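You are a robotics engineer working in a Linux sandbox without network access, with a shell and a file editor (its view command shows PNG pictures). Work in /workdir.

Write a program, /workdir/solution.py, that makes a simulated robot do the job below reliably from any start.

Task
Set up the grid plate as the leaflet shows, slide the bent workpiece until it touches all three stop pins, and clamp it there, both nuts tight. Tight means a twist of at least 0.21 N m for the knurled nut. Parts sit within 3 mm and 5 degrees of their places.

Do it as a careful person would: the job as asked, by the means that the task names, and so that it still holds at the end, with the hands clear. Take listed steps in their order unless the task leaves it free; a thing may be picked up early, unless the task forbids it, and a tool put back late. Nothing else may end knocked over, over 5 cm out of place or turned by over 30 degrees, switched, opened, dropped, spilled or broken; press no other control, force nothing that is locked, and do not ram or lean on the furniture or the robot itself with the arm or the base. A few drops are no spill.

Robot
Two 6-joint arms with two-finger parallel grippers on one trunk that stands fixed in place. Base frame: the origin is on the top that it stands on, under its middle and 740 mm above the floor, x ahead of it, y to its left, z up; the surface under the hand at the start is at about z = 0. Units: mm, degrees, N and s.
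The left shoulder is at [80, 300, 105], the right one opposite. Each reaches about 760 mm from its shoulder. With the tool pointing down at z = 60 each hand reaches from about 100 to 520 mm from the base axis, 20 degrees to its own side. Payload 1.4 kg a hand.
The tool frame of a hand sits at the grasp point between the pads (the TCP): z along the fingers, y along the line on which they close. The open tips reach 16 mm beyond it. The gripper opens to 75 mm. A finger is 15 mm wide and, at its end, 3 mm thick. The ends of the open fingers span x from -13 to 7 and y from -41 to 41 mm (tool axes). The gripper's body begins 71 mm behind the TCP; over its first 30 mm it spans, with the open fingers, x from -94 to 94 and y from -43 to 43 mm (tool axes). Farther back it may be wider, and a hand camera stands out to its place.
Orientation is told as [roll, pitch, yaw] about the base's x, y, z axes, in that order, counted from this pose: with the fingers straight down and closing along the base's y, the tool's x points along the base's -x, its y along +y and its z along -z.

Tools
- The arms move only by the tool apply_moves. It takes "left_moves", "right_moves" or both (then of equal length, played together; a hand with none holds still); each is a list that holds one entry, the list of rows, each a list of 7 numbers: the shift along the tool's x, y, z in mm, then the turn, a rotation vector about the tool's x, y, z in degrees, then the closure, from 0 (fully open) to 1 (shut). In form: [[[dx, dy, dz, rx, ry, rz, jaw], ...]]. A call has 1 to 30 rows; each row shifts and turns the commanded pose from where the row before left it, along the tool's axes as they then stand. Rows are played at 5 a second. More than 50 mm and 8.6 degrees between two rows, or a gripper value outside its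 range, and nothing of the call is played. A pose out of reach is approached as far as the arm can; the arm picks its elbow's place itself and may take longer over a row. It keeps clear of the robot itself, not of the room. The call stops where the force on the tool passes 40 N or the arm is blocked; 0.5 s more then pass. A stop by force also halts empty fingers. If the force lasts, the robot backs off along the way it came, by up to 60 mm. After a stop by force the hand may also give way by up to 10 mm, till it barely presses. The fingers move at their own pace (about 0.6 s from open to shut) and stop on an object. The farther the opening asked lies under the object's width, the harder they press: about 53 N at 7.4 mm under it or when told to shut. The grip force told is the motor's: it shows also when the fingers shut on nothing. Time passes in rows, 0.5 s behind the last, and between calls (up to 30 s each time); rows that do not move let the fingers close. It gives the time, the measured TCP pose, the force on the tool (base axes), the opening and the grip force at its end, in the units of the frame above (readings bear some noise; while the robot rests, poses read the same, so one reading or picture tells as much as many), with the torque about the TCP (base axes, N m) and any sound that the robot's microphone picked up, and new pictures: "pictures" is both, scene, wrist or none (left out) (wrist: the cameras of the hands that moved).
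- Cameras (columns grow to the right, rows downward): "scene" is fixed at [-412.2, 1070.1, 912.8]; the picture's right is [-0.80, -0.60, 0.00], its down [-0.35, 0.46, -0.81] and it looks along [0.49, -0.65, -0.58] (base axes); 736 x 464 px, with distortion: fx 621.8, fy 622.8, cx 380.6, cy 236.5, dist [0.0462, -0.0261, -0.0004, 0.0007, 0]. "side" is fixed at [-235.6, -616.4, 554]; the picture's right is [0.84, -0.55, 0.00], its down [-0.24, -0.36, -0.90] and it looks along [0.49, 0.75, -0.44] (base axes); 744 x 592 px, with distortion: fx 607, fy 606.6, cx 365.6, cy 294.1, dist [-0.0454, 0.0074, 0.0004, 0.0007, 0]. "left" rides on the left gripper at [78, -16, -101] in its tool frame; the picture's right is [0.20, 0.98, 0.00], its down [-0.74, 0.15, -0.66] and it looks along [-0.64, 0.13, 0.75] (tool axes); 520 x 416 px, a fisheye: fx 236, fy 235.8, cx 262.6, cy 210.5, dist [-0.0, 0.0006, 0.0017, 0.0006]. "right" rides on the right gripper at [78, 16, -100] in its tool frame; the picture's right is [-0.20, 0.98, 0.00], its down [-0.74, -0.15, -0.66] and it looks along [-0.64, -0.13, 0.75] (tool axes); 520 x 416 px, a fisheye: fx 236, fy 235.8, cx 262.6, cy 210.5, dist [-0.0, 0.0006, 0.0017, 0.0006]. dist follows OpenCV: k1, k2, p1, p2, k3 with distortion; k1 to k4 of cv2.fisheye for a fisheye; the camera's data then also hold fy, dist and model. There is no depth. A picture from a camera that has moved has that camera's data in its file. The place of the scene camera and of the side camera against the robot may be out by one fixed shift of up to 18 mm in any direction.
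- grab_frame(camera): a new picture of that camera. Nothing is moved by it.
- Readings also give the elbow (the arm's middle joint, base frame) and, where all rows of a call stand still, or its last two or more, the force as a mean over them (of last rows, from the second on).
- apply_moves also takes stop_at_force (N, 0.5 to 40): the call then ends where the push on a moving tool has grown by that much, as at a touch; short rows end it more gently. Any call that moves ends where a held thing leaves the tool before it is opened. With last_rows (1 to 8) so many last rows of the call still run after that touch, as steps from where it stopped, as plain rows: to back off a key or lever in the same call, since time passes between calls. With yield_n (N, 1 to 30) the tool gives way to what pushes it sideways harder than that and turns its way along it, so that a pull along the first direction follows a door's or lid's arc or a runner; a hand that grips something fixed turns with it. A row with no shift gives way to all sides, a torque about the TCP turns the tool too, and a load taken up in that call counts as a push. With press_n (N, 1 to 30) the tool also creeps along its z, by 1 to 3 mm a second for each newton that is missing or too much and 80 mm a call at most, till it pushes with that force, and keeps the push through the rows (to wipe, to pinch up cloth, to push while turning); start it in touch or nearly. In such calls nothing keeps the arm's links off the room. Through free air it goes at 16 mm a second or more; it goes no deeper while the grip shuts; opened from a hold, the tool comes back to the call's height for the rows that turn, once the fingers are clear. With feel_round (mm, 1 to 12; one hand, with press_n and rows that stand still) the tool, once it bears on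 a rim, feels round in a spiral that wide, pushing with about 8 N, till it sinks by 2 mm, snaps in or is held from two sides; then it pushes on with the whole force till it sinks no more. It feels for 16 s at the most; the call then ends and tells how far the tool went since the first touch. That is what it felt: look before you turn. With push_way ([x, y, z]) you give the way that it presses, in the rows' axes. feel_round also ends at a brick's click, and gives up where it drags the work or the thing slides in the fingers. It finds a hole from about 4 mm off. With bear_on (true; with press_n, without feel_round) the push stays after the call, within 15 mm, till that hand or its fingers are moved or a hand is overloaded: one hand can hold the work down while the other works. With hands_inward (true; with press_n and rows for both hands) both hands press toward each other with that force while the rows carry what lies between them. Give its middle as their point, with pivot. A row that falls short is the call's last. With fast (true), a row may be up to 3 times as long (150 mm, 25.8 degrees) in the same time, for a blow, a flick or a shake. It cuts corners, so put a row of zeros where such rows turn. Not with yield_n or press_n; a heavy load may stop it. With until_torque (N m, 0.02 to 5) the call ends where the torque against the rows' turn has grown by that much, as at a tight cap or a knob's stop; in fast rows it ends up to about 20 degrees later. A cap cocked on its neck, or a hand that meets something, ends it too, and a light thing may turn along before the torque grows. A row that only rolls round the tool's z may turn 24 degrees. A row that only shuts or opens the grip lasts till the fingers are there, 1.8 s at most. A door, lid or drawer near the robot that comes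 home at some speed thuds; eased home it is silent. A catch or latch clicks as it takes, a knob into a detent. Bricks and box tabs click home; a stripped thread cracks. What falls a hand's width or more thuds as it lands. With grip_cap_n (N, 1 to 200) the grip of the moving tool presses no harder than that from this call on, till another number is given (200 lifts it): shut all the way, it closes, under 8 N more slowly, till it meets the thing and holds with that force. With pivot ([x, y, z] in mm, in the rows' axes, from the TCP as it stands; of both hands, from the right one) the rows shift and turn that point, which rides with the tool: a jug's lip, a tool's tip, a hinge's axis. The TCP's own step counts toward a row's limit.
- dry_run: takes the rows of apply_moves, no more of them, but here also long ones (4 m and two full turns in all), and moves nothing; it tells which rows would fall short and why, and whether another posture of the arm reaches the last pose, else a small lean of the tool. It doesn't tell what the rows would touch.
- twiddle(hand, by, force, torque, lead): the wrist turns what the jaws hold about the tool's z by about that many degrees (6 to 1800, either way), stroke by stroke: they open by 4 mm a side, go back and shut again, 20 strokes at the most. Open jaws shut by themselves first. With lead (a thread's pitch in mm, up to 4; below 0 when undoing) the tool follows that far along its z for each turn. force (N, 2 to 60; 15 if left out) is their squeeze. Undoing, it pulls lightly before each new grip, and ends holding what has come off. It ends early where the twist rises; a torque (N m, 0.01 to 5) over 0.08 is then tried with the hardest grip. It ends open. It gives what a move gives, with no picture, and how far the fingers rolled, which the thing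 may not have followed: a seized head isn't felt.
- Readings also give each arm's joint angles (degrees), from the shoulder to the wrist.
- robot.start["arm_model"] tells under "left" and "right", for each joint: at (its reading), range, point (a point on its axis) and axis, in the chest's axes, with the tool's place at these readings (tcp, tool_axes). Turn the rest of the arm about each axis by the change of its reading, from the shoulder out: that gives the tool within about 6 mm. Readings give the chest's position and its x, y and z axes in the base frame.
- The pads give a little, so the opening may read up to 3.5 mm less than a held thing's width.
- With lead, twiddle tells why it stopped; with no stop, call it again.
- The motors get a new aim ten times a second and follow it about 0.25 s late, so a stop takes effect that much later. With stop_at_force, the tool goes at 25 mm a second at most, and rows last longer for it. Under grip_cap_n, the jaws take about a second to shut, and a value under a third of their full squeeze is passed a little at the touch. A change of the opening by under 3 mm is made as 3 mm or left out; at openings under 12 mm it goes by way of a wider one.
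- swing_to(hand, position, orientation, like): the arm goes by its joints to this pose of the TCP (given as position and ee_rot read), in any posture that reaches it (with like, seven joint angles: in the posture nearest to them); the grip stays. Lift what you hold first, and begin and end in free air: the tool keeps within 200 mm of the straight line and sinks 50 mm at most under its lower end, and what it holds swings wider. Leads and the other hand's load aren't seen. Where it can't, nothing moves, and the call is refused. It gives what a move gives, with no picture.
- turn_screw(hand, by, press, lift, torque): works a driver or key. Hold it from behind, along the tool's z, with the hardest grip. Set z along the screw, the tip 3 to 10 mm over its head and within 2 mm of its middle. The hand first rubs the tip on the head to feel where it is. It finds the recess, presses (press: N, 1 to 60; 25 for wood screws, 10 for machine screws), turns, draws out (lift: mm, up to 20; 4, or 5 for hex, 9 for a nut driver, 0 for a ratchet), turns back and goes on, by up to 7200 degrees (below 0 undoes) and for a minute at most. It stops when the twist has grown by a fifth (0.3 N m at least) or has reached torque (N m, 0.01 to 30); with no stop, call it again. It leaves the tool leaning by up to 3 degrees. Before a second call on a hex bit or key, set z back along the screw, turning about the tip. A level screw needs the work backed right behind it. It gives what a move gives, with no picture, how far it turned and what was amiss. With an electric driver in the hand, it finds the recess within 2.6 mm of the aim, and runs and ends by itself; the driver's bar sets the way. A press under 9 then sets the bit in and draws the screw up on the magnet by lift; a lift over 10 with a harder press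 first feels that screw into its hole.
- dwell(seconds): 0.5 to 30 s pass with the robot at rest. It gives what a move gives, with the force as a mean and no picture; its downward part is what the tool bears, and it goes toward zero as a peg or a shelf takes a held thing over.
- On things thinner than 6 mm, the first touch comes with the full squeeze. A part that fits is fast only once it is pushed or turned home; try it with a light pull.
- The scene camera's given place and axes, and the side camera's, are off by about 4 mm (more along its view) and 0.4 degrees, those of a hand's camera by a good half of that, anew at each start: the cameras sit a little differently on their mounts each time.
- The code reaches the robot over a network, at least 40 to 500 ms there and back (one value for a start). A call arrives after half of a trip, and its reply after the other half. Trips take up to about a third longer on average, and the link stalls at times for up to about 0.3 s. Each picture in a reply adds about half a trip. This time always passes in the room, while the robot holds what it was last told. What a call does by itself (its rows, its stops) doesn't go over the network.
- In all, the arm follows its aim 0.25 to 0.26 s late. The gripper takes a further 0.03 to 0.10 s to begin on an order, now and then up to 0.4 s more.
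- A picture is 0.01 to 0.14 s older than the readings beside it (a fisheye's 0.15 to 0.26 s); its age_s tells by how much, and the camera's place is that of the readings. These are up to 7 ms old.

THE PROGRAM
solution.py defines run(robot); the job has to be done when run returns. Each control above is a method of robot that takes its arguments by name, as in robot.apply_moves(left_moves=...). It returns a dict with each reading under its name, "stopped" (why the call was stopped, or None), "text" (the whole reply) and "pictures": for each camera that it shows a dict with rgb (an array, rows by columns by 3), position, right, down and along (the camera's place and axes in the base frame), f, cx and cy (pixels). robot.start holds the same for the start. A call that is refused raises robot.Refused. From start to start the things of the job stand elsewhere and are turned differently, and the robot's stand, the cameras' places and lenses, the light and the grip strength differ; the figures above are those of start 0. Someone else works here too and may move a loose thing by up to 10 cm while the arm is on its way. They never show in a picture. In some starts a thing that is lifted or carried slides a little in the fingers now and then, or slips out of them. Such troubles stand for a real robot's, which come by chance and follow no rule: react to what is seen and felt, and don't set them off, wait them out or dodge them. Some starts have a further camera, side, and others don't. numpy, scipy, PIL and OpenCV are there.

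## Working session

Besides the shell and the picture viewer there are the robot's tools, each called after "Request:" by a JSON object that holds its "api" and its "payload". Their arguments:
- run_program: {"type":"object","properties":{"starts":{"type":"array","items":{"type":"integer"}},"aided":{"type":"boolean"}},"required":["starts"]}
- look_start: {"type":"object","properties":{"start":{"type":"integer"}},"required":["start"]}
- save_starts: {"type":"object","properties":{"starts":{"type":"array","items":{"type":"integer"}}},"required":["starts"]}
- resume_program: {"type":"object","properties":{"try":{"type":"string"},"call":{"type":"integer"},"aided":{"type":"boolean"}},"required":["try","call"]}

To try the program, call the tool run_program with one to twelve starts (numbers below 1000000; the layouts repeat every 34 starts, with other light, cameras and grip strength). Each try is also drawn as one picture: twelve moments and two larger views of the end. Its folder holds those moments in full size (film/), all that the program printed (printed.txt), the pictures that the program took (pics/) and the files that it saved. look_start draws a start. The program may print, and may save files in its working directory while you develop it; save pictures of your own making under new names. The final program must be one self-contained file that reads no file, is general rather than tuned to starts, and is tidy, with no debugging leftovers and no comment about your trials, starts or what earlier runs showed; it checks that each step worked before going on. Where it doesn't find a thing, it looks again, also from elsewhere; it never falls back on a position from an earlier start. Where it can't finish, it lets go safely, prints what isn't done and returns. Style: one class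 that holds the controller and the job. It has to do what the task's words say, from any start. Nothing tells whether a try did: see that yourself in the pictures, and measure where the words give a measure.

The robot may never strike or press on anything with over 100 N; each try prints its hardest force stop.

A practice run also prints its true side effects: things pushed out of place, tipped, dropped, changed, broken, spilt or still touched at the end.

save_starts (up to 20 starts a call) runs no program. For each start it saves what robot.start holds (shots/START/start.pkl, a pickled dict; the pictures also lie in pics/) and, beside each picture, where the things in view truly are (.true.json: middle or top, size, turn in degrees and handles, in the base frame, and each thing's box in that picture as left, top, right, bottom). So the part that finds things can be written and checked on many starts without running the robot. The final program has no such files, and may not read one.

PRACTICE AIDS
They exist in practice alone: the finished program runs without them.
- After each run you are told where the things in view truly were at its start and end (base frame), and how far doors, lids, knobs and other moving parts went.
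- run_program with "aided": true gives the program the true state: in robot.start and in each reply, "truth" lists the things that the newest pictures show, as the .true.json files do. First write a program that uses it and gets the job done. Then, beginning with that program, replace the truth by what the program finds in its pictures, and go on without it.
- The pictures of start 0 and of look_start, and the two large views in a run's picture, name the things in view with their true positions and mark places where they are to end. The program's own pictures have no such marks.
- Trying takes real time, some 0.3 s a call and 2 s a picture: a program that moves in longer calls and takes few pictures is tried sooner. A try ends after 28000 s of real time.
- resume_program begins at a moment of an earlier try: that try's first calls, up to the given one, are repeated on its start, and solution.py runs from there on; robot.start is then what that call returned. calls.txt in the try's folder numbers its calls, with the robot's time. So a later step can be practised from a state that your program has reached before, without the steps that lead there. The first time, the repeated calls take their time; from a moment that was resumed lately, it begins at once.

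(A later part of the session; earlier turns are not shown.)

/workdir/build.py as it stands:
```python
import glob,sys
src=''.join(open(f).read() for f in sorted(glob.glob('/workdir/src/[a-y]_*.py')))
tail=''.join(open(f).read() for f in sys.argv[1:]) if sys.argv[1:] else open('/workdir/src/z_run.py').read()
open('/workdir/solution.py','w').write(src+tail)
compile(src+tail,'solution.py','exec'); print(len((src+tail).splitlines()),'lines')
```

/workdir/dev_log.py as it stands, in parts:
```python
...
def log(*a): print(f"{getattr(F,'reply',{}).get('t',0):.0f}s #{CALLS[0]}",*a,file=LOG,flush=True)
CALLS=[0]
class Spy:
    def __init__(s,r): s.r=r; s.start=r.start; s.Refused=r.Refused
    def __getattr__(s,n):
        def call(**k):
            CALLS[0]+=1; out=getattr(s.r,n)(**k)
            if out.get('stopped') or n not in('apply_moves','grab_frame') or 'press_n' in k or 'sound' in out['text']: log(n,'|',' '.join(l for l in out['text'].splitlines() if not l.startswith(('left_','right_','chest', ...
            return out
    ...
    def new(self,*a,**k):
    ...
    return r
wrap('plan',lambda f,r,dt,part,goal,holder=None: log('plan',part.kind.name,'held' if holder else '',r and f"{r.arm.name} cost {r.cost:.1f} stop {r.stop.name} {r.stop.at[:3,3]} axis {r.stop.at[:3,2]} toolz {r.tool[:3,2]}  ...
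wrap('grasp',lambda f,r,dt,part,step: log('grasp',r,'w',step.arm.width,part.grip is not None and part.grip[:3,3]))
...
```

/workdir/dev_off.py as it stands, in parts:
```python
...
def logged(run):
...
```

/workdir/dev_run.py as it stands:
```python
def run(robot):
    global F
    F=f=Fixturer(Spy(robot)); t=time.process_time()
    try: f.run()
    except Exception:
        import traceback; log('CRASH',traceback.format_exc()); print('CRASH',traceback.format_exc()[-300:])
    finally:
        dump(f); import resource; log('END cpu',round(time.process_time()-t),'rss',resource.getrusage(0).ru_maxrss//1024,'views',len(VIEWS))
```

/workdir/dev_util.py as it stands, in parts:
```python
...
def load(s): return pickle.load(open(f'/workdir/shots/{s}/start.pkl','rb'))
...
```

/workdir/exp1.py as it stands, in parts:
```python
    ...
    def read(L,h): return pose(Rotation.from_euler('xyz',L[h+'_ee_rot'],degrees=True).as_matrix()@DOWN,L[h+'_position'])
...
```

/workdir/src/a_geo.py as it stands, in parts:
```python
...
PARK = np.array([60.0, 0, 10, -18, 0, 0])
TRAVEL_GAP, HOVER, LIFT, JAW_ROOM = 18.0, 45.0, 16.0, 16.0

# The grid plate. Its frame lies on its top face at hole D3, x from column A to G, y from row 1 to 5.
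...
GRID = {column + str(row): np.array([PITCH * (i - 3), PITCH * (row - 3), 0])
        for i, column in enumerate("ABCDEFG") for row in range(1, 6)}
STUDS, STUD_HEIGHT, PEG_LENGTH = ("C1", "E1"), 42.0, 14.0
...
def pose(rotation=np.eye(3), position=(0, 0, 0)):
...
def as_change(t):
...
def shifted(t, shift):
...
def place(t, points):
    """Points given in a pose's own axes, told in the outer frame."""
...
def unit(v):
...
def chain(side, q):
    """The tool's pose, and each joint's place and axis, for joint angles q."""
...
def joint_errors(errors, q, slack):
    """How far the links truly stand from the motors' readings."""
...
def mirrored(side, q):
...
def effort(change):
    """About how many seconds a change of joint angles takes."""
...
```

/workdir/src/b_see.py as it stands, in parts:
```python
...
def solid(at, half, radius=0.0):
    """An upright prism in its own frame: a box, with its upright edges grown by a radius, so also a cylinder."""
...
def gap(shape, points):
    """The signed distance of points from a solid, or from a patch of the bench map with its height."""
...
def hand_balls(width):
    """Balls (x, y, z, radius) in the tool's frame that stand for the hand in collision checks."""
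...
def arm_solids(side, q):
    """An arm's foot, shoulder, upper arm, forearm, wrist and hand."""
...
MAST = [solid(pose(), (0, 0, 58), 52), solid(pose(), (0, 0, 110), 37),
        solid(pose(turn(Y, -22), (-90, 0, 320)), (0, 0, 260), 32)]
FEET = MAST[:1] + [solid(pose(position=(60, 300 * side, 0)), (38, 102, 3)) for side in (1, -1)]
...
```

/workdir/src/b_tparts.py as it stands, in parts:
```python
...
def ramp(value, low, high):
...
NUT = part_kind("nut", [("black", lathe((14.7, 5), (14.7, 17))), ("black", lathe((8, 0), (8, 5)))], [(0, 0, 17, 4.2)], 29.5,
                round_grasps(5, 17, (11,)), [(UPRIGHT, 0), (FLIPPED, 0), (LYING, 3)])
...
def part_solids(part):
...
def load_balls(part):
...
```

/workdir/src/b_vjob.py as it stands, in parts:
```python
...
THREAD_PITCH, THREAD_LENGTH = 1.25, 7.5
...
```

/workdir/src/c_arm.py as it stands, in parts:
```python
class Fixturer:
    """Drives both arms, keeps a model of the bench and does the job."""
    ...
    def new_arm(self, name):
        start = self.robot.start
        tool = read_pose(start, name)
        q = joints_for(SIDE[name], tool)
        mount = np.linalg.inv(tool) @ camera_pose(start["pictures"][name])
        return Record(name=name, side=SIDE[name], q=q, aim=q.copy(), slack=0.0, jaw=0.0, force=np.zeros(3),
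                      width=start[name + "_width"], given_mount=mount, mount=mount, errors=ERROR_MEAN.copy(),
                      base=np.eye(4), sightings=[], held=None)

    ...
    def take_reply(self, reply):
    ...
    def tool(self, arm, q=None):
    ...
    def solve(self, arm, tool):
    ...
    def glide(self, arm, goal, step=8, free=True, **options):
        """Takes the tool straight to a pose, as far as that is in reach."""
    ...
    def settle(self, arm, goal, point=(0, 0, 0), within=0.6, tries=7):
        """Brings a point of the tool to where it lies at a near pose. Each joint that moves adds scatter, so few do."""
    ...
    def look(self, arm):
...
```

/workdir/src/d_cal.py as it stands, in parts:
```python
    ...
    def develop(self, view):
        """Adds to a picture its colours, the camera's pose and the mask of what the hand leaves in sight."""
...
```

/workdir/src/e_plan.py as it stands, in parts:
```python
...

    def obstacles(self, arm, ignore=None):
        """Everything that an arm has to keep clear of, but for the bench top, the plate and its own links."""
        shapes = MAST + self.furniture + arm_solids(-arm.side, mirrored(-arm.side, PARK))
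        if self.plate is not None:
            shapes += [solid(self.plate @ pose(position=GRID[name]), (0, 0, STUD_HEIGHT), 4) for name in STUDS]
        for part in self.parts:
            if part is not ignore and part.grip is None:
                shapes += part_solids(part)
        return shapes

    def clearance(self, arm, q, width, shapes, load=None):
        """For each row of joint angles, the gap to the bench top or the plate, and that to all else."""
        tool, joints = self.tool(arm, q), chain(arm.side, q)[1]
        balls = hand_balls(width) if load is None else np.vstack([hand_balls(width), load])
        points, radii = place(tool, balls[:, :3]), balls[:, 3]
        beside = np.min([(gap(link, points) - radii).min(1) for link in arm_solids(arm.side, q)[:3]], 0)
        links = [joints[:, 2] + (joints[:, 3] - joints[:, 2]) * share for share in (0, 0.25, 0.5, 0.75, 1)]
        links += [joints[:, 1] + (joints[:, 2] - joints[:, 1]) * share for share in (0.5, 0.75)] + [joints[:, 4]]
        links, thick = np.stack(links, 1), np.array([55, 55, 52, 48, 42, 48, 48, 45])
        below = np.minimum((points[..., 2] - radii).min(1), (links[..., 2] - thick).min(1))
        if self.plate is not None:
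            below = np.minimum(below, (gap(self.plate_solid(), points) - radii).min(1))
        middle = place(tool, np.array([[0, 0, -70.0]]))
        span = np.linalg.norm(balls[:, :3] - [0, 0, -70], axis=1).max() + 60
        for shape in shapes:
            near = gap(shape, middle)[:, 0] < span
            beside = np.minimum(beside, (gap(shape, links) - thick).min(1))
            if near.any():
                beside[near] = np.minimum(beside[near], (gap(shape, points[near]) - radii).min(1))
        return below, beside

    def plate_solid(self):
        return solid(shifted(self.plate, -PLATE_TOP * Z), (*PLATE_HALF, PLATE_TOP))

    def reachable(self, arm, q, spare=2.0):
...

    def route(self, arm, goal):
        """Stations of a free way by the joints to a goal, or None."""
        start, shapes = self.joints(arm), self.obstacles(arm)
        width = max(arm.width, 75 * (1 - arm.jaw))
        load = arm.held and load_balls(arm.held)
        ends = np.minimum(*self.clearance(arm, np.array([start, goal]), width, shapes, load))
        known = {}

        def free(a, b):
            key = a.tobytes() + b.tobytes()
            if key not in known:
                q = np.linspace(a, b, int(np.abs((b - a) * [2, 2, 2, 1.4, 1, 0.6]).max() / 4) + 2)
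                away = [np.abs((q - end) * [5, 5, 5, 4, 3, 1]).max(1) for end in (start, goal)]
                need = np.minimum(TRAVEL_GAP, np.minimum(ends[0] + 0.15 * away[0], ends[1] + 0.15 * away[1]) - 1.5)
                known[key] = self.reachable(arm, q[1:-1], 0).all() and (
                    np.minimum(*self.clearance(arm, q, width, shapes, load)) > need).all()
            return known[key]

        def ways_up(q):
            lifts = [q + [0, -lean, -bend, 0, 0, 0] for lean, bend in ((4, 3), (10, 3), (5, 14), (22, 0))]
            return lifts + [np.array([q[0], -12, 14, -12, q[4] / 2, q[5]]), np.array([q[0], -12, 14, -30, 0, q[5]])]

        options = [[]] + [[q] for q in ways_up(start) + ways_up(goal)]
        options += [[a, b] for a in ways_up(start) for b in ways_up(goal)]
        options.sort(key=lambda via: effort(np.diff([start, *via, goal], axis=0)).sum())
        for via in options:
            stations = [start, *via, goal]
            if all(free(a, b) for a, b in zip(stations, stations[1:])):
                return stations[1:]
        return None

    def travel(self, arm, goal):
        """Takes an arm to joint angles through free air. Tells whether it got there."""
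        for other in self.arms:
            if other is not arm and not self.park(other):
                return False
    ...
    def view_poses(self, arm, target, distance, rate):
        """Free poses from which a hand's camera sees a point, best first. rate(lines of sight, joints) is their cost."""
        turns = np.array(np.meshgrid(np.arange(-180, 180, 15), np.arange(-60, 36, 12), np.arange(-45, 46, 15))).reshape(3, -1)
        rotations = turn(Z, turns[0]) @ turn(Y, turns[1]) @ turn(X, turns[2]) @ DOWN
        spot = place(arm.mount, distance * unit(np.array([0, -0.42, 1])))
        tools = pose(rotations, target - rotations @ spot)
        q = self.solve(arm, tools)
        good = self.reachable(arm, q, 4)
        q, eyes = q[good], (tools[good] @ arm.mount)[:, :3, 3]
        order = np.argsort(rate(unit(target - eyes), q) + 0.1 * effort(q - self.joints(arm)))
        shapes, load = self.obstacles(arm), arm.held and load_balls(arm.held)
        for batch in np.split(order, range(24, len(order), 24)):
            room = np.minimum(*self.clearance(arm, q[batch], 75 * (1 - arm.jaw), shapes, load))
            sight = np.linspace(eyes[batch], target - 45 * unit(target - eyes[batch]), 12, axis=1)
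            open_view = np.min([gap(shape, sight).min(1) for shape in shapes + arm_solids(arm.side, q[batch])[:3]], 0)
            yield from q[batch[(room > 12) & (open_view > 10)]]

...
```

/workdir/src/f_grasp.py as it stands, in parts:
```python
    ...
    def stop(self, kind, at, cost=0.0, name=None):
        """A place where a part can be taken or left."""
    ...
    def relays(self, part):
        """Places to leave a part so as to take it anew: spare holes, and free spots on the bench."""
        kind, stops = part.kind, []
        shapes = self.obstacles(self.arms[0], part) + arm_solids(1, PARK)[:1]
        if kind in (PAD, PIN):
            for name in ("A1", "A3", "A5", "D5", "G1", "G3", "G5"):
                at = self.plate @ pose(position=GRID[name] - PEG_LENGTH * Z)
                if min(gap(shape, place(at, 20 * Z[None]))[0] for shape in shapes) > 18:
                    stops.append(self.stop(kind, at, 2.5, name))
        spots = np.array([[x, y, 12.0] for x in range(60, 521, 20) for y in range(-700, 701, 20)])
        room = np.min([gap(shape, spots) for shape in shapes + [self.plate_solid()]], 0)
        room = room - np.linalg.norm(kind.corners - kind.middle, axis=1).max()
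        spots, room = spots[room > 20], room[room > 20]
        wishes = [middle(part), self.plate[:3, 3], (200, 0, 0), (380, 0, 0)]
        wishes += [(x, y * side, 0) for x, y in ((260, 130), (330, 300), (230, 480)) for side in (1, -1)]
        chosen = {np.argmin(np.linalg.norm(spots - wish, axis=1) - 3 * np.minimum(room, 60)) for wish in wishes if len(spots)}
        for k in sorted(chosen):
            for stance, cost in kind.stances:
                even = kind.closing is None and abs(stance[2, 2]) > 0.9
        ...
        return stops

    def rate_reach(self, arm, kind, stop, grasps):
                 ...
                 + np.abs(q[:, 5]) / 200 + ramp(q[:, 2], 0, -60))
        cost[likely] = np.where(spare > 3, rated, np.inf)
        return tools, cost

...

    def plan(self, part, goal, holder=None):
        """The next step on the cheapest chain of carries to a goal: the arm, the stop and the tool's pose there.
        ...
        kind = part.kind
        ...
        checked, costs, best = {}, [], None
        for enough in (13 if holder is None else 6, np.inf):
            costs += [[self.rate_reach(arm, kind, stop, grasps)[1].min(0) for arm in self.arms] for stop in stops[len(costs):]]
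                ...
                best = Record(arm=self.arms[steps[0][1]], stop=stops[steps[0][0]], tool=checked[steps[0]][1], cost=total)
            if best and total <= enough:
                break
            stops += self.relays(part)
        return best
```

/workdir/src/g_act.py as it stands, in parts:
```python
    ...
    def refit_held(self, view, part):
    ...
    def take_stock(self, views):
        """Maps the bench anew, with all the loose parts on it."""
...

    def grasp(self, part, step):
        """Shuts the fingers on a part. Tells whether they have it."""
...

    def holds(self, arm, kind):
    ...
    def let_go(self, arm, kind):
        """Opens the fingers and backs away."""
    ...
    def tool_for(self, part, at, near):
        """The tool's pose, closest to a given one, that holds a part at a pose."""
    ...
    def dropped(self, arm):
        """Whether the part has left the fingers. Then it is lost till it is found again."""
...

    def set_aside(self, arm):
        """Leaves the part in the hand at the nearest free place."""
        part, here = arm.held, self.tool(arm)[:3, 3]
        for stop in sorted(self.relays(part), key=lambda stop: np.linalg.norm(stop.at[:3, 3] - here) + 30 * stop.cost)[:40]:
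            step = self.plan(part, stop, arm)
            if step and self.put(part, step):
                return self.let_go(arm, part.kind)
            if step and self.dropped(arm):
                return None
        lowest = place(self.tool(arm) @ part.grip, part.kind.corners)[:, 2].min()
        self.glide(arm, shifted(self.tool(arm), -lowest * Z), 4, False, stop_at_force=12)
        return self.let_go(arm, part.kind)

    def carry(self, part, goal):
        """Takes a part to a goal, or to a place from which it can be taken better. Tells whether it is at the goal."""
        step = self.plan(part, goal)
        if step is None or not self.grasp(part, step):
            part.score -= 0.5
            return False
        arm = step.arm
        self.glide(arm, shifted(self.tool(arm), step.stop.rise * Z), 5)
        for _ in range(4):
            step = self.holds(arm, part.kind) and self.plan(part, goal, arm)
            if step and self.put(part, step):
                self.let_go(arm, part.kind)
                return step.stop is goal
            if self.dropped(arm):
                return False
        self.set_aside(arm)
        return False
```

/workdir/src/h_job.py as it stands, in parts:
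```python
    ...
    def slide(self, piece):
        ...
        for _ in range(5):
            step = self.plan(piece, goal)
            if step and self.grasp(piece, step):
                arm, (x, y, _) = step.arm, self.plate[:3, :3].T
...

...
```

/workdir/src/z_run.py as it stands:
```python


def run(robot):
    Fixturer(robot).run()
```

```bash
cd /workdir && cat >> dev_off.py <<'E'
def stocked(run,n=None):
    f,L,get=logged(run); t0=[k for k,d in enumerate(L) if d['fits']][0]
    f.take_stock([get(k) for k in range(n or t0)]); return f,L,get
E
cat > t_route.py <<'E'
exec(open('dev_off.py').read())
f,L,get=stocked('016_start12'); arm=f.arms[0]
part=min(f.parts,key=lambda p:np.linalg.norm(p.at[:2,3]-[165,339]))
q=np.array([8.4,11,34.1,-15.5,4.3,-7]); arm.q=q-joint_errors(arm.errors,q-arm.errors[:6],0); arm.width=24.3; arm.jaw=1
part.grip=np.linalg.inv(f.tool(arm))@shifted(part.at,16*Z); arm.held=part
sh=f.obstacles(arm); load=load_balls(part)
for d in [(0,0),(4,3),(10,3),(5,14),(22,0),(0,10),(0,20)]:
    qq=np.linspace(q,q+[0,-d[0],-d[1],0,0,0],5); print(d,f.tool(arm,qq[-1])[:3,3],np.array(f.clearance(arm,qq,24.3,sh,load)).round(1).tolist(),f.clearance(arm,qq,24.3,[],load)[1])
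for k,s in enumerate(sh): 
    c=f.clearance(arm,q[None],24.3,[s],load)[1][0]
    if c<f.clearance(arm,q[None],24.3,[],load)[1][0]: print(k,len(sh),c)
goal=np.array([-12.1,27.7,3.9,-13.7,-24.6,53.5]); print(f.clearance(arm,goal[None],24.3,sh,load),f.route(arm,goal))
E
python t_route.py; grep -n "FAIL\|^[0-9]*s #[0-9]* plan\|grasp\|apply_moves\|===" runs/016_start0/log.txt | cut -c1-200 | awk 'NR<=400' | grep -v "GO FAILED" | sed -n 1,50p
```

```text
(0, 0) [171.46 339.94  45.53] [[14.4, 14.4, 14.4, 14.4, 14.4], [12.7, 12.7, 12.7, 12.7, 12.7]] [12.71 12.71 12.71 12.71 12.71]
(4, 3) [191.07 342.88  58.31] [[14.4, 16.6, 16.8, 15.4, 16.7], [12.7, 14.9, 17.1, 19.2, 21.4]] [12.71 14.9  17.07 19.24 21.4 ]
(10, 3) [194.88 343.48  72.2 ] [[14.4, 19.1, 18.7, 20.8, 26.1], [12.7, 14.8, 16.8, 18.9, 21.0]] [12.71 14.76 16.82 18.9  20.99]
(5, 14) [247.29 351.27  86.68] [[14.4, 12.1, 19.5, 27.7, 38.1], [12.7, 23.1, 33.2, 43.0, 48.0]] [12.71 23.13 33.25 43.01 52.39]
(22, 0) [184.39 341.99  91.12] [[14.4, 22.6, 24.5, 33.1, 42.5], [12.7, 12.2, 11.9, 11.7, 11.6]] [12.71 12.23 11.88 11.67 11.59]
(0, 10) [224.83 347.87  61.45] [[14.4, 13.1, 11.8, 15.3, 18.4], [12.7, 20.3, 27.7, 34.9, 41.1]] [12.71 20.27 27.68 34.92 41.97]
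(0, 20) [274.65 355.31  86.49] [[14.4, 11.8, 18.4, 28.7, 40.7], [12.7, 27.7, 41.1, 38.8, 41.3]] [12.71 27.68 41.97 55.46 68.05]
(array([17.41]), array([53.08])) [array([  8.4,   1. ,  31.1, -15.5,   4.3,  -7. ]), array([-12.1,  17.7,   0.9, -13.7, -24.6,  53.5]), array([-12.1,  27.7,   3.9, -13.7, -24.6,  53.5])]
6:140s #53 plan pad  left cost 18.4 stop None [448.2 108.9  12.8] axis [-0.6  0.8 -0. ] toolz [ 0.2 -0.2 -1. ] q [-24.  34.  -5. -41.  -8. -29.] 2.7cpu
9:152s #58 grasp True w 24.4 [-22.5   0.   16. ]
11:153s #59 plan pad held left cost 11.5 stop None [138.6 490.8  12.8] axis [-0.9 -0.5  0. ] toolz [ 0.2  0.1 -1. ] q [ 66. -18.  53. -47.  -8. -36.] 2.1cpu
18:170s #69 plan pad  left cost 9.9 stop None [139.  487.5  12.7] axis [-0.9 -0.5  0. ] toolz [ 0.7  0.4 -0.6] q [101. -37.  72. -56. -48. -64.] 0.4cpu
21:182s #78 grasp False w 38.0 False
23:186s #80 plan pad  left cost 10.0 stop None [138.9 488.2  12.7] axis [-0.9 -0.5 -0. ] toolz [ 0.7  0.4 -0.6] q [100. -39.  73. -57. -48. -61.] 0.4cpu
26:198s #89 grasp False w 38.0 False
28:202s #91 plan pad  left cost 10.0 stop None [139.2 488.   12.6] axis [-0.9 -0.5  0. ] toolz [ 0.7  0.4 -0.6] q [100. -39.  73. -57. -48. -61.] 0.4cpu
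31:214s #100 grasp False w 38.0 False
33:218s #102 plan pad  left cost 10.0 stop None [138.6 488.   12.7] axis [-0.9 -0.5 -0. ] toolz [ 0.7  0.4 -0.6] q [101. -39.  73. -57. -48. -62.] 0.5cpu
36:230s #111 grasp False w 38.0 False
38:234s #113 plan pad  left cost 10.0 stop None [139.1 487.8  12.6] axis [-0.9 -0.5 -0. ] toolz [ 0.7  0.4 -0.6] q [101. -39.  73. -57. -48. -61.] 0.2cpu
41:246s #122 grasp False w 38.0 False
43:250s #124 plan pad  left cost 10.1 stop None [139.1 488.   12.7] axis [-0.9 -0.5 -0. ] toolz [ 0.7  0.4 -0.6] q [100. -40.  73. -57. -47. -60.] 0.3cpu
46:262s #133 grasp False w 38.0 False
48:266s #135 plan pad  left cost 10.1 stop None [139.2 488.5  12.8] axis [-0.9 -0.5 -0. ] toolz [ 0.7  0.4 -0.6] q [100. -40.  73. -58. -47. -60.] 0.4cpu
51:279s #144 grasp False w 38.0 False
53:282s #146 plan pad  left cost 10.0 stop None [139.1 488.8  12.6] axis [-0.9 -0.5 -0. ] toolz [ 0.7  0.4 -0.6] q [100. -39.  73. -57. -47. -61.] 0.3cpu
57:294s #155 grasp False w 38.0 False
59:298s #157 plan pad  left cost 10.1 stop None [138.1 487.8  12.7] axis [-0.9 -0.5 -0. ] toolz [ 0.7  0.4 -0.6] q [101. -40.  73. -57. -47. -61.] 0.4cpu
62:310s #166 grasp False w 38.0 False
64:313s #168 plan pad  left cost 10.1 stop None [139.  487.2  12.6] axis [-0.9 -0.5 -0. ] toolz [ 0.7  0.4 -0.6] q [100. -40.  73. -57. -47. -61.] 0.2cpu
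67:326s #177 grasp False w 38.0 False
69:329s #179 plan pad  left cost 10.1 stop None [139.4 488.9  12.8] axis [-0.9 -0.5 -0. ] toolz [ 0.7  0.4 -0.6] q [100. -40.  73. -58. -47. -60.] 0.4cpu
72:342s #188 grasp False w 38.0 False
74:345s #190 plan pad  left cost 10.1 stop None [139.3 488.9  12.7] axis [-0.9 -0.5 -0. ] toolz [ 0.7  0.4 -0.6] q [100. -39.  73. -58. -47. -60.] 0.4cpu
77:358s #199 grasp False w 38.0 False
79:362s #201 plan pad  left cost 10.0 stop None [138.2 487.5  12.6] axis [-0.9 -0.5 -0. ] toolz [ 0.7  0.4 -0.6] q [101. -39.  73. -57. -48. -62.] 0.4cpu
82:374s #210 grasp False w 38.0 False
```

```bash
cd /workdir && python - <<'E'
import pickle
d=pickle.load(open('runs/018_start0/dry.pkl','rb'))
seen=0
for p,j,t in d:
    if 'short' in t and seen<2: print(t,'\n--'); seen+=1
print([t for p,j,t in d if 'short' not in t][0])
E
sed -n 170,180p runs/016_start0/calls.txt | cut -c1-200; grep -c . runs/016_start0/calls.txt; sed -n 76,80p runs/016_start0/calls.txt | cut -c1-400; sed -n 1,60p runs/016_start29/log.txt | cut -c1-170
```

```text
left hand would fall short: row 20, 21, 22, 23, 24, 25, 26, 27, 28, 29, 30 (row 20: the arm would meet the robot's body; short by 7.0 mm and 0.0 degrees; no clear posture reaches the last pose from here) 
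--
left hand would fall short: row 20, 21, 22, 23, 24, 25, 26, 27, 28, 29, 30 (row 20: the arm would meet the robot's body; short by 7.0 mm and 1.0 degrees; no clear posture reaches the last pose from here) 
--
every row is in reach
170 317.1 s grab_frame
171 318.0 s apply_moves
172 318.8 s apply_moves
173 319.6 s apply_moves
174 320.4 s apply_moves
175 322.3 s apply_moves
176 323.7 s apply_moves
177 325.5 s apply_moves
178 329.0 s apply_moves
179 329.1 s grab_frame
180 333.0 s apply_moves
211
76 179.3 s apply_moves
77 180.7 s apply_moves
78 182.5 s apply_moves
79 185.8 s apply_moves
80 185.9 s grab_frame
140s #47  recognise [0, 1, 2, 3, 4, 5, 6, 7, 8, 9, 10, 11, 12, 13, 14, 15, 16, 17, 18, 19] workpiece 0.82 [ 334.9 -267.2    1. ] t0 y-90 | pad 0.78 [408.5 326.2  21.5] t0
140s #47 plate [307.  -20.6  22. ] -89.85898122418992 [9, 10] 1 1 27cpu
154s #49  identify [20] pad 0.68 [467.1  21.9  12.9] t90 y-175 | pad 0.50 [466.3  21.9  12.8] t90 y154 0.3cpu
154s #49 plan pad  left cost 18.8 stop None [445.6  22.2  13. ] axis [ 1. -0. -0.] toolz [ 0.4 -0.  -0.9] q [-35.  45. -24. -39.  12.  33.] 2.1cpu
160s #51   fit v21 pad q=0.92 [-0.1  0.8  0.4  0.   0.  -0.4  0. ] at [467.   22.8  13.3]
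164s #54   settle True [-0.7 -0.  -0.1]
166s #55 grasp True w 24.5 [15.6  0.   2.8]
168s #56   glide  [-2.   1.5 -4.4] F [-3.1  1.2 -2.1] w 24.5
168s #56 plan pad held left cost 11.7 stop None [201.4 490.8  12.8] axis [ 0.9 -0.5  0. ] toolz [ 0.3 -0.2 -0.9] q [ 53.  -2.  40. -41. -22. -83.] 1.6cpu
175s #58   fit v22 pad q=0.72 [ 0.7 -0.1 -0.1  0.2  0.2 -0.   0.1] at [220.2 480.5  26.7]
177s #59   settle True [-0.1  0.1  2. ]
178s #60   glide  [-2.2 -2.3 -0.5] F [ 1.4 -0.5  1.2] w 24.5
180s #61   glide  [-2.2 -2.6  1.6] F [0.3 2.3 6.6] w 24.5
180s #61 put None grip [16.3 -0.1  2.6]
186s #65  identify [23] pad 0.74 [217.  476.3  12.7] t90 y-38 | pad 0.64 [216.5 476.6  12.6] t90 y-20 0.3cpu
190s #67  identify [23, 24] pad 0.73 [217.  476.3  12.7] t90 y-38 | pad 0.55 [216.4 476.6  12.7] t90 y-32 0.5cpu
190s #67 plan pad  left cost 9.7 stop None [198.2 486.7  12.6] axis [ 0.9 -0.5  0. ] toolz [-0.5  0.3 -0.8] q [ 20.  28.  21. -22.  27. -42.] 0.4cpu
197s #69   fit v25 pad q=0.63 [ 1.  -0.5 -0.6  0.   0.1 -0.3 -0.1] at [218.1 475.8  12.1]
202s #72   settle True [ 0.1 -0.2  0.3]
204s #73 grasp True w 24.3 [18.  0. 27.]
205s #74   glide  [-0.1  0.  -2. ] F [ 0.1 -1.  -2.6] w 24.3
205s #74 plan pad held left cost 2.5 stop C3 [306.9  19.4   8. ] axis [0. 0. 1.] toolz [ 0.4 -0.7 -0.6] q [ -42.   -2.   52. -100.  -15.  -11.] 0.0cpu
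212s #76   fit v26 pad q=0.80 [ 0.6  0.1 -0.5 -0.2  0.2  0.1  0.3] at [303.7  19.5  58.5]
212s #76   plate_in [-0.2 -0.1  0.4  0.1 -0.4 -0. ]
214s #77   glide  [-2.   1.2 -1.6] F [-0.6 -1.5  1.1] w 24.3
215s #78   settle True [-0.2 -0.3  0.2]
217s #79   dip 49.6 F [-0.5 -0.3  1.3]
219s #80   glide  [-1.   2.  -2.2] F [-0.6  0.5 -3.8] w 24.3
225s #86   settle True [ 0.3 -0.   0.3]
227s #87   dip 47.4 F [-2.4  0.9  0.8]
228s #88   glide  [ 0.5 -0.8  1. ] F [ 0.4 -0.3  3.7] w 24.3
228s #88 put C3 grip [18.7  0.2 26.4]
232s #91   plate_in [ 0.  -0.5 -0.3  0.1  0.1 -0.1]
232s #91   fit v27 pad q=0.76 [-0.2  0.2  0.1 -0.1  0.2  0.   0.1] at [306.3  19.5  29.3]
232s #91   offset 27 [-0.2 -0.3  0.1 -0.2 -0.1  0. ]
232s #91 sits pad
232s #91 === installed pad C3
236s #93  identify [28] pad 0.86 [407.4 327.4  21.3] t0 y0 | pad 0.53 [410.6 325.5  13.1] t90 y137 0.2cpu
236s #93 plan pad  left cost 6.2 stop None [407.4 327.4  -0.2] axis [ 0. -0.  1.] toolz [ 0.1  0.  -1. ] q [  4.  25.   5. -37.  -0.  -4.] 1.1cpu
242s #95   fit v29 pad q=0.93 [ 0.  -0.5 -0.4  0.   0.1  0.  -0.1] at [407.5 326.9  20.9]
247s #99   settle False [-2.1 -0.1 -0.5]
249s #100 grasp True w 24.5 [-0.8  0.  33.7]
250s #101   glide  [-0.4 -0.1 -4.1] F [-1.6  1.1 -3.7] w 24.5
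250s #101 plan pad held left cost 0.7 stop E3 [307.1 -60.6   8. ] axis [0. 0. 1.] toolz [ 0.1 -0.1 -1. ] q [-54.  44. -28. -23.  -1.  -6.] 0.0cpu
255s #103   fit v30 pad q=0.83 [ 0.9  0.  -0.2 -0.  -1.9  0.   0.1] at [306.9 -60.8  63.3]
255s #103   plate_in [-0.   0.3  0.   0.1  0.  -0. ]
257s #104   glide  [ 1.  -0.2  5.3] F [-2.4  4.7 -0.4] w 24.5
260s #107   settle True [ 0.1 -0.4  0.4]
262s #108   dip 46.5 F [-3.7  6.3 -2.1]
264s #109   glide  [ 0.5 -0.4  1.7] F [ 4.  -4.9  4.5] w 24.5
264s #109 put E3 grip [-1.1  0.1 33.4]
268s #112   plate_in [ 0.1 -0.   0.3 -0.  -0.  -0.1]
268s #112   fit v31 pad q=0.93 [ 0.1 -0.2  0.3 -0.1 -0.2 -0.   0. ] at [307.2 -61.   30.1]
268s #112   offset 31 [ 0.3  0.2  0.3  0.2 -0.1 -0. ]
268s #112 sits pad
268s #112 === installed pad E3
280s #115  identify [32] pad 0.81 [121.2 -30.   21.3] t0 y0 | pad 0.66 [125.1 -27.8  13.2] t90 y-148 0.2cpu
280s #115 plan pad  right cost 5.8 stop None [121.2 -29.9  -0.2] axis [-0. -0.  1.] toolz [ 0.   0.1 -1. ] q [ 72.   9.  25. -42.   1.   3.] 1.5cpu
286s #117   fit v33 pad q=0.87 [ 1.2  0.5  1.4 -0.2 -0.1 -0.   0.1] at [122.3 -29.5  22.7]
290s #120   settle True [-0.1 -0.8  0.4]
```

```bash
cd /workdir && python - <<'E'
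import re
def sub(path,old,new,n=1):
    s=open(path).read(); assert s.count(old)>=1,(path,old); open(path,'w').write(s.replace(old,new) if n==0 else s.replace(old,new,n))
open('dev_edit.py','w').write('''def sub(path,old,new):
    path='/workdir/src/'+path+'.py' if '.' not in path else path
    s=open(path).read(); assert s.count(old)==1,(path,s.count(old),old); open(path,'w').write(s.replace(old,new))
def method(path,name,new):
    """replace a method or function by name"""
    import re
    path='/workdir/src/'+path+'.py'; s=open(path).read()
    m=re.search(r'^( *)def '+name+r'\\(.*?(?=^\\1(?:def |# ----)|^(?!\\1)\\S|\\Z)' if re.search(r'^    def '+name+r'\\(',s,re.M) else r'^()def '+name+r'\\(.*?(?=^\\S)|^def '+name+r'\\(.*',s,re.S|re.M)
    old=m.group(0); tail=old[len(old.rstrip('\\n')):]
    open(path,'w').write(s[:m.start()]+(new.strip('\\n')+tail if new else '')+s[m.end():])
''')
E
cat > tmp/e1.py <<'E'
from dev_edit import *
method('e_plan','obstacles','''
    def obstacles(self, arm, ignore=None):
        """Everything that an arm has to keep clear of, but for the bench top, the plate, the mast and its own links."""
        shapes = self.furniture + arm_solids(-arm.side, mirrored(-arm.side, PARK))
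        if self.plate is not None:
            shapes += [solid(self.plate @ pose(position=GRID[name]), (0, 0, STUD_HEIGHT), 4) for name in STUDS]
        for part in self.parts:
            if part is not ignore and part.grip is None:
                shapes += part_solids(part)
        return shapes
''')
method('e_plan','clearance','''
    def clearance(self, arm, q, width, shapes, load=None):
        """For each row of joint angles, the gap to the bench top or the plate, and that to all else.
        The robot keeps a margin from its own body, so gaps to that count for less."""
        tool, joints = self.tool(arm, q), chain(arm.side, q)[1]
        balls = hand_balls(width) if load is None else np.vstack([hand_balls(width), load])
        points, radii = place(tool, balls[:, :3]), balls[:, 3]
        links = [joints[:, 2] + (joints[:, 3] - joints[:, 2]) * share for share in (0, 0.25, 0.5, 0.75, 1)]
        links += [joints[:, 1] + (joints[:, 2] - joints[:, 1]) * share for share in (0.5, 0.75)] + [joints[:, 4]]
        links, thick = np.stack(links, 1), np.array([55, 55, 52, 48, 42, 48, 48, 45])
        below = np.minimum((points[..., 2] - radii).min(1), (links[..., 2] - thick).min(1))
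        if self.plate is not None:
            below = np.minimum(below, (gap(self.plate_solid(), points) - radii).min(1))
        beside = BODY_SHARE * np.min([(gap(link, points) - radii).min(1) for link in arm_solids(arm.side, q)[:3]], 0)
        centre = place(tool, np.array([[0, 0, -70.0]]))
        span = np.linalg.norm(balls[:, :3] - [0, 0, -70], axis=1).max() + 60
        for shape in shapes + MAST:
            share, near = BODY_SHARE if shape in MAST else 1, gap(shape, centre)[:, 0] < span
            beside = np.minimum(beside, (gap(shape, links) - thick).min(1))
            if near.any():
                beside[near] = np.minimum(beside[near], share * (gap(shape, points[near]) - radii).min(1))
        return below, beside
''')
sub('a_geo','TRAVEL_GAP, HOVER, LIFT, JAW_ROOM = 18.0, 45.0, 16.0, 16.0','TRAVEL_GAP, HOVER, LIFT, JAW_ROOM = 18.0, 45.0, 16.0, 16.0\nBODY_SHARE = 0.35')
method('e_plan','route','''
    def route(self, arm, goal):
        """Stations of a free way by the joints to a goal, or None. A way with less room is taken if there is no other."""
        start, shapes = self.joints(arm), self.obstacles(arm)
        width, load = max(arm.width, 75 * (1 - arm.jaw)), arm.held and load_balls(arm.held)
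        ends = np.minimum(*self.clearance(arm, np.array([start, goal]), width, shapes, load))
        known = {}

        def free(a, b, care):
            key = a.tobytes() + b.tobytes()
            if key not in known:
                q = np.linspace(a, b, int(np.abs((b - a) * [2, 2, 2, 1.4, 1, 0.6]).max() / 4) + 2)
                away = np.array([np.abs((q - end) * [5, 5, 5, 4, 3, 1]).max(1) for end in (start, goal)])
                room = np.minimum(*self.clearance(arm, q, width, shapes, load))
                known[key] = away, room if self.reachable(arm, q[1:-1], 0).all() else -np.inf
            away, room = known[key]
            return np.all(room > np.minimum(care * TRAVEL_GAP, (ends[:, None] + 0.15 * care ** 2 * away).min(0) - 1.5))

        def ways_up(q):
            lifts = [q + [0, -lean, -bend, 0, 0, 0] for lean, bend in ((4, 3), (10, 3), (5, 14), (22, 0), (15, 25))]
            lifts += list(self.solve(arm, shifted(self.tool(arm, q), np.outer((50, 120), Z))))
            lifts += [np.array([q[0], -12, 14, -12, q[4] / 2, q[5]]), np.array([q[0], -12, 14, -30, 0, q[5]])]
            return [lift for lift in lifts if self.reachable(arm, lift, 0)]

        ups, downs = ways_up(start), ways_up(goal)
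        options = [[]] + [[q] for q in ups + downs] + [[a, b] for a in ups for b in downs]
        options.sort(key=lambda via: effort(np.diff([start, *via, goal], axis=0)).sum())
        options += [[a, ups[-1], downs[-1], b] for a in ups for b in downs]
        for care in (1, 0.55, 0.3):
            for via in options:
                stations = [start, *via, goal]
                if all(free(a, b, care) for a, b in zip(stations, stations[1:])):
                    return stations[1:]
        return None
''')
sub('e_plan','for shape in shapes + arm_solids(arm.side, q[batch])[:3]], 0)','for shape in shapes + MAST + arm_solids(arm.side, q[batch])[:3]], 0)')
sub('f_grasp','''        shapes = self.obstacles(self.arms[0], part) + arm_solids(1, PARK)[:1]
''','''        shapes = self.obstacles(self.arms[0], part)
''')
sub('f_grasp','''        spots, room = spots[room > 20], room[room > 20]
''','''        roomy = (room > 20) & (np.min([gap(foot, spots) for foot in FEET], 0) > 100)
        spots, room = spots[roomy], room[roomy]
''')
sub('f_grasp','''        cost[likely] = np.where(spare > 3, rated, np.inf)
''','''        for failed in arm.failures:
            alignment = np.einsum("nij,ij->n", tools_left[:, :3, :3], failed[:3, :3])
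            rated += 4 * ramp(np.linalg.norm(tools_left[:, :3, 3] - failed[:3, 3], axis=1), 36, 18) * ramp(alignment, 2.4, 2.9)
        cost[likely] = np.where(spare > 3, rated, np.inf)
''')
sub('c_arm','sightings=[], held=None)','sightings=[], failures=[], held=None)')
method('g_act','carry','''
    def carry(self, part, goal):
        """Takes a part to a goal, or to a place from which it can be taken better. Tells whether it is at the goal."""
        step = self.plan(part, goal)
        if not self.attempt(self.grasp, part, step):
            part.score -= 0.5
            return False
        arm = step.arm
        self.glide(arm, shifted(self.tool(arm), (step.stop.rise + 3) * Z), 5)
        for _ in range(4):
            step = self.holds(arm, part.kind) and self.plan(part, goal, arm)
            if self.attempt(self.put, part, step):
                self.let_go(arm, part.kind)
                return step.stop is goal
            if self.dropped(arm):
                return False
        self.set_aside(arm)
        return False
''')
sub('g_act','''    def grasp(self, part, step):''','''    def attempt(self, action, part, step):
        """Does a planned step. If it fails, steps like it count as costlier from then on."""
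        if step and not action(part, step):
            step.arm.failures.append(step.tool)
            return False
        return bool(step)

    def grasp(self, part, step):''')
method('g_act','set_aside','''
    def set_aside(self, arm):
        """Leaves the part in the hand at a free place near by."""
        part, here = arm.held, self.tool(arm)[:3, 3]
        stops = sorted(self.relays(part), key=lambda stop: np.linalg.norm(stop.at[:3, 3] - here) + 30 * stop.cost)
        for _, step in zip(range(4), filter(None, (self.plan(part, stop, arm, False) for stop in stops))):
            if self.attempt(self.put, part, step):
                return self.let_go(arm, part.kind)
            if self.dropped(arm):
                return None
        lowest = place(self.tool(arm) @ part.grip, part.kind.corners)[:, 2].min()
        self.glide(arm, shifted(self.tool(arm), -lowest * Z), 4, False, stop_at_force=12)
        return self.let_go(arm, part.kind)
''')
sub('f_grasp','def plan(self, part, goal, holder=None):','def plan(self, part, goal, holder=None, relay=True):')
sub('f_grasp','''            if best and total <= enough:
                break
''','''            if best and total <= enough or enough == np.inf:
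                break
''')
sub('f_grasp','for enough in (13 if holder is None else 6, np.inf):','for enough in (13 if holder is None else 6, np.inf) if relay else [np.inf]:')
sub('h_job','if step and self.grasp(piece, step):','if self.attempt(self.grasp, piece, step):')
sub('h_job','step = self.plan(piece, goal)','step = self.plan(piece, goal, relay=False)')
sub('dev_log.py',"lambda f,r,dt,part,goal,holder=None:","lambda f,r,dt,part,goal,holder=None,relay=True:")
sub('dev_log.py',"or 'sound' in out['text']:","or 'sound' in out['text'] or 'short' in out['text']:")
sub('dev_log.py',"            CALLS[0]+=1; out=","            if getattr(F,'reply',{}).get('t',0)>CAP[0]: raise TimeoutError('time cap')\n            CALLS[0]+=1; out=")
sub('dev_log.py',"CALLS=[0]\n","CALLS=[0]; CAP=[2000]\n")
E
PYTHONPATH=. python tmp/e1.py && python build.py && python lint.py; python t_route.py | tail -1
cat > exp8.py <<'E'
DONE=set(); CAP[0]=1900
def _seat(self,arm,part,tool,depth):
    kind=part.kind; key=(kind.name,tool[2,2]>-.8); at=tool@part.grip
    floor=lambda: tool[2,3]+(THREAD_LENGTH if kind is NUT else 0)
    offs=[(0,0),(1.5,0),(0,-1.5),(-2.5,0),(0,2.5),(3.5,0),(0,0)] if key not in DONE else [(0,0)]
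    DONE.add(key); offs=offs+[(0,0)]*2
    for k,(a,b) in enumerate(offs):
        sight=unit((tool[:3,3]-(tool@arm.mount)[:3,3])*(X+Y)); aim=shifted(tool,a*sight+b*np.cross(Z,sight))
        t0=self.reply['t']
        self.glide(arm,shifted(aim,(depth+5)*Z),5)
        self.settle(arm,shifted(aim,(depth+3)*Z),part.grip[:3,3],0.5,4)
        self.glide(arm,shifted(aim,(depth-15)*Z),3,False)
        now=self.tool(arm)@part.grip; sunk=depth-(now[2,3]-at[2,3])
        msg=f'SEAT {kind.name} tilt {np.degrees(np.arccos(-tool[2,2])):.0f} off {a},{b} A: sunk {sunk:.1f} lat {(now-at)[:2,3]} F {arm.force} t {self.reply["t"]-t0:.0f}'
        if sunk<3.5:
            t0=self.reply['t']; way=(-self.tool(arm)[2,:3]).tolist()
            self.take_reply(self.robot.apply_moves(pictures='none',press_n=9,feel_round=5,push_way=way,**{arm.name+'_moves':[[[0]*6+[1]]*2]}))
            arm.aim=arm.q.copy(); now=self.tool(arm)@part.grip; sunk=depth-(now[2,3]-at[2,3])
            msg+=f' | B: sunk {sunk:.1f} lat {(now-at)[:2,3]} F {arm.force} t {self.reply["t"]-t0:.0f} w {arm.width}'
        log(msg)
        if sunk>3.5 and k>=len(offs)-3:
            self.glide(arm,shifted(self.tool(arm),(floor()-self.tool(arm)[2,3]-3)*Z),3,False)
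            if self.tool(arm)[2,3]<floor()+3.5: return True
        self.glide(arm,shifted(self.tool(arm),(tool[2,3]+depth+LIFT+4-self.tool(arm)[2,3])*Z),4)
        self.glide(arm,shifted(tool,(depth+LIFT)*Z),5)
        if not self.holds(arm,kind): return False
        view=self.develop(self.look(arm)); g=part.grip; self.refit_held(view,part); log('  SEAT grip change',as_change(part.grip@np.linalg.inv(g))[3:],(part.grip-g)[:3,3])
        tool=self.tool_for(part,at,tool)
    return False
Fixturer.seat=_seat
Fixturer.clamp=lambda s,n: None
E
python build.py dev_log.py exp8.py dev_run.py
```

```text
1878 lines
unused local half in hand_balls
unused local x in hand_balls
unused local out in hand_balls
unused local circle in lathe
unused local rotations in grasp_table
unused local polygon in outline
unused local most in overhead
unused local rim in find_rack
unused local eye in silhouettes
unused local limits in play
unused local key in calibrate
unused local sight in view_poses
unused local tilts in trials
unused local handicap in trials
unused local lowest in trials
unused local reach in unhidden
unused local q in dip
unused local reach in dip
unused local rows in get_bearings
1878 lines; longest 147
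(array([17.41]), array([44.29])) [array([  8.4 , -12.  ,  14.  , -12.  ,   2.15,  -7.  ]), array([-12.1,  27.7,   3.9, -13.7, -24.6,  53.5])]
1970 lines
```

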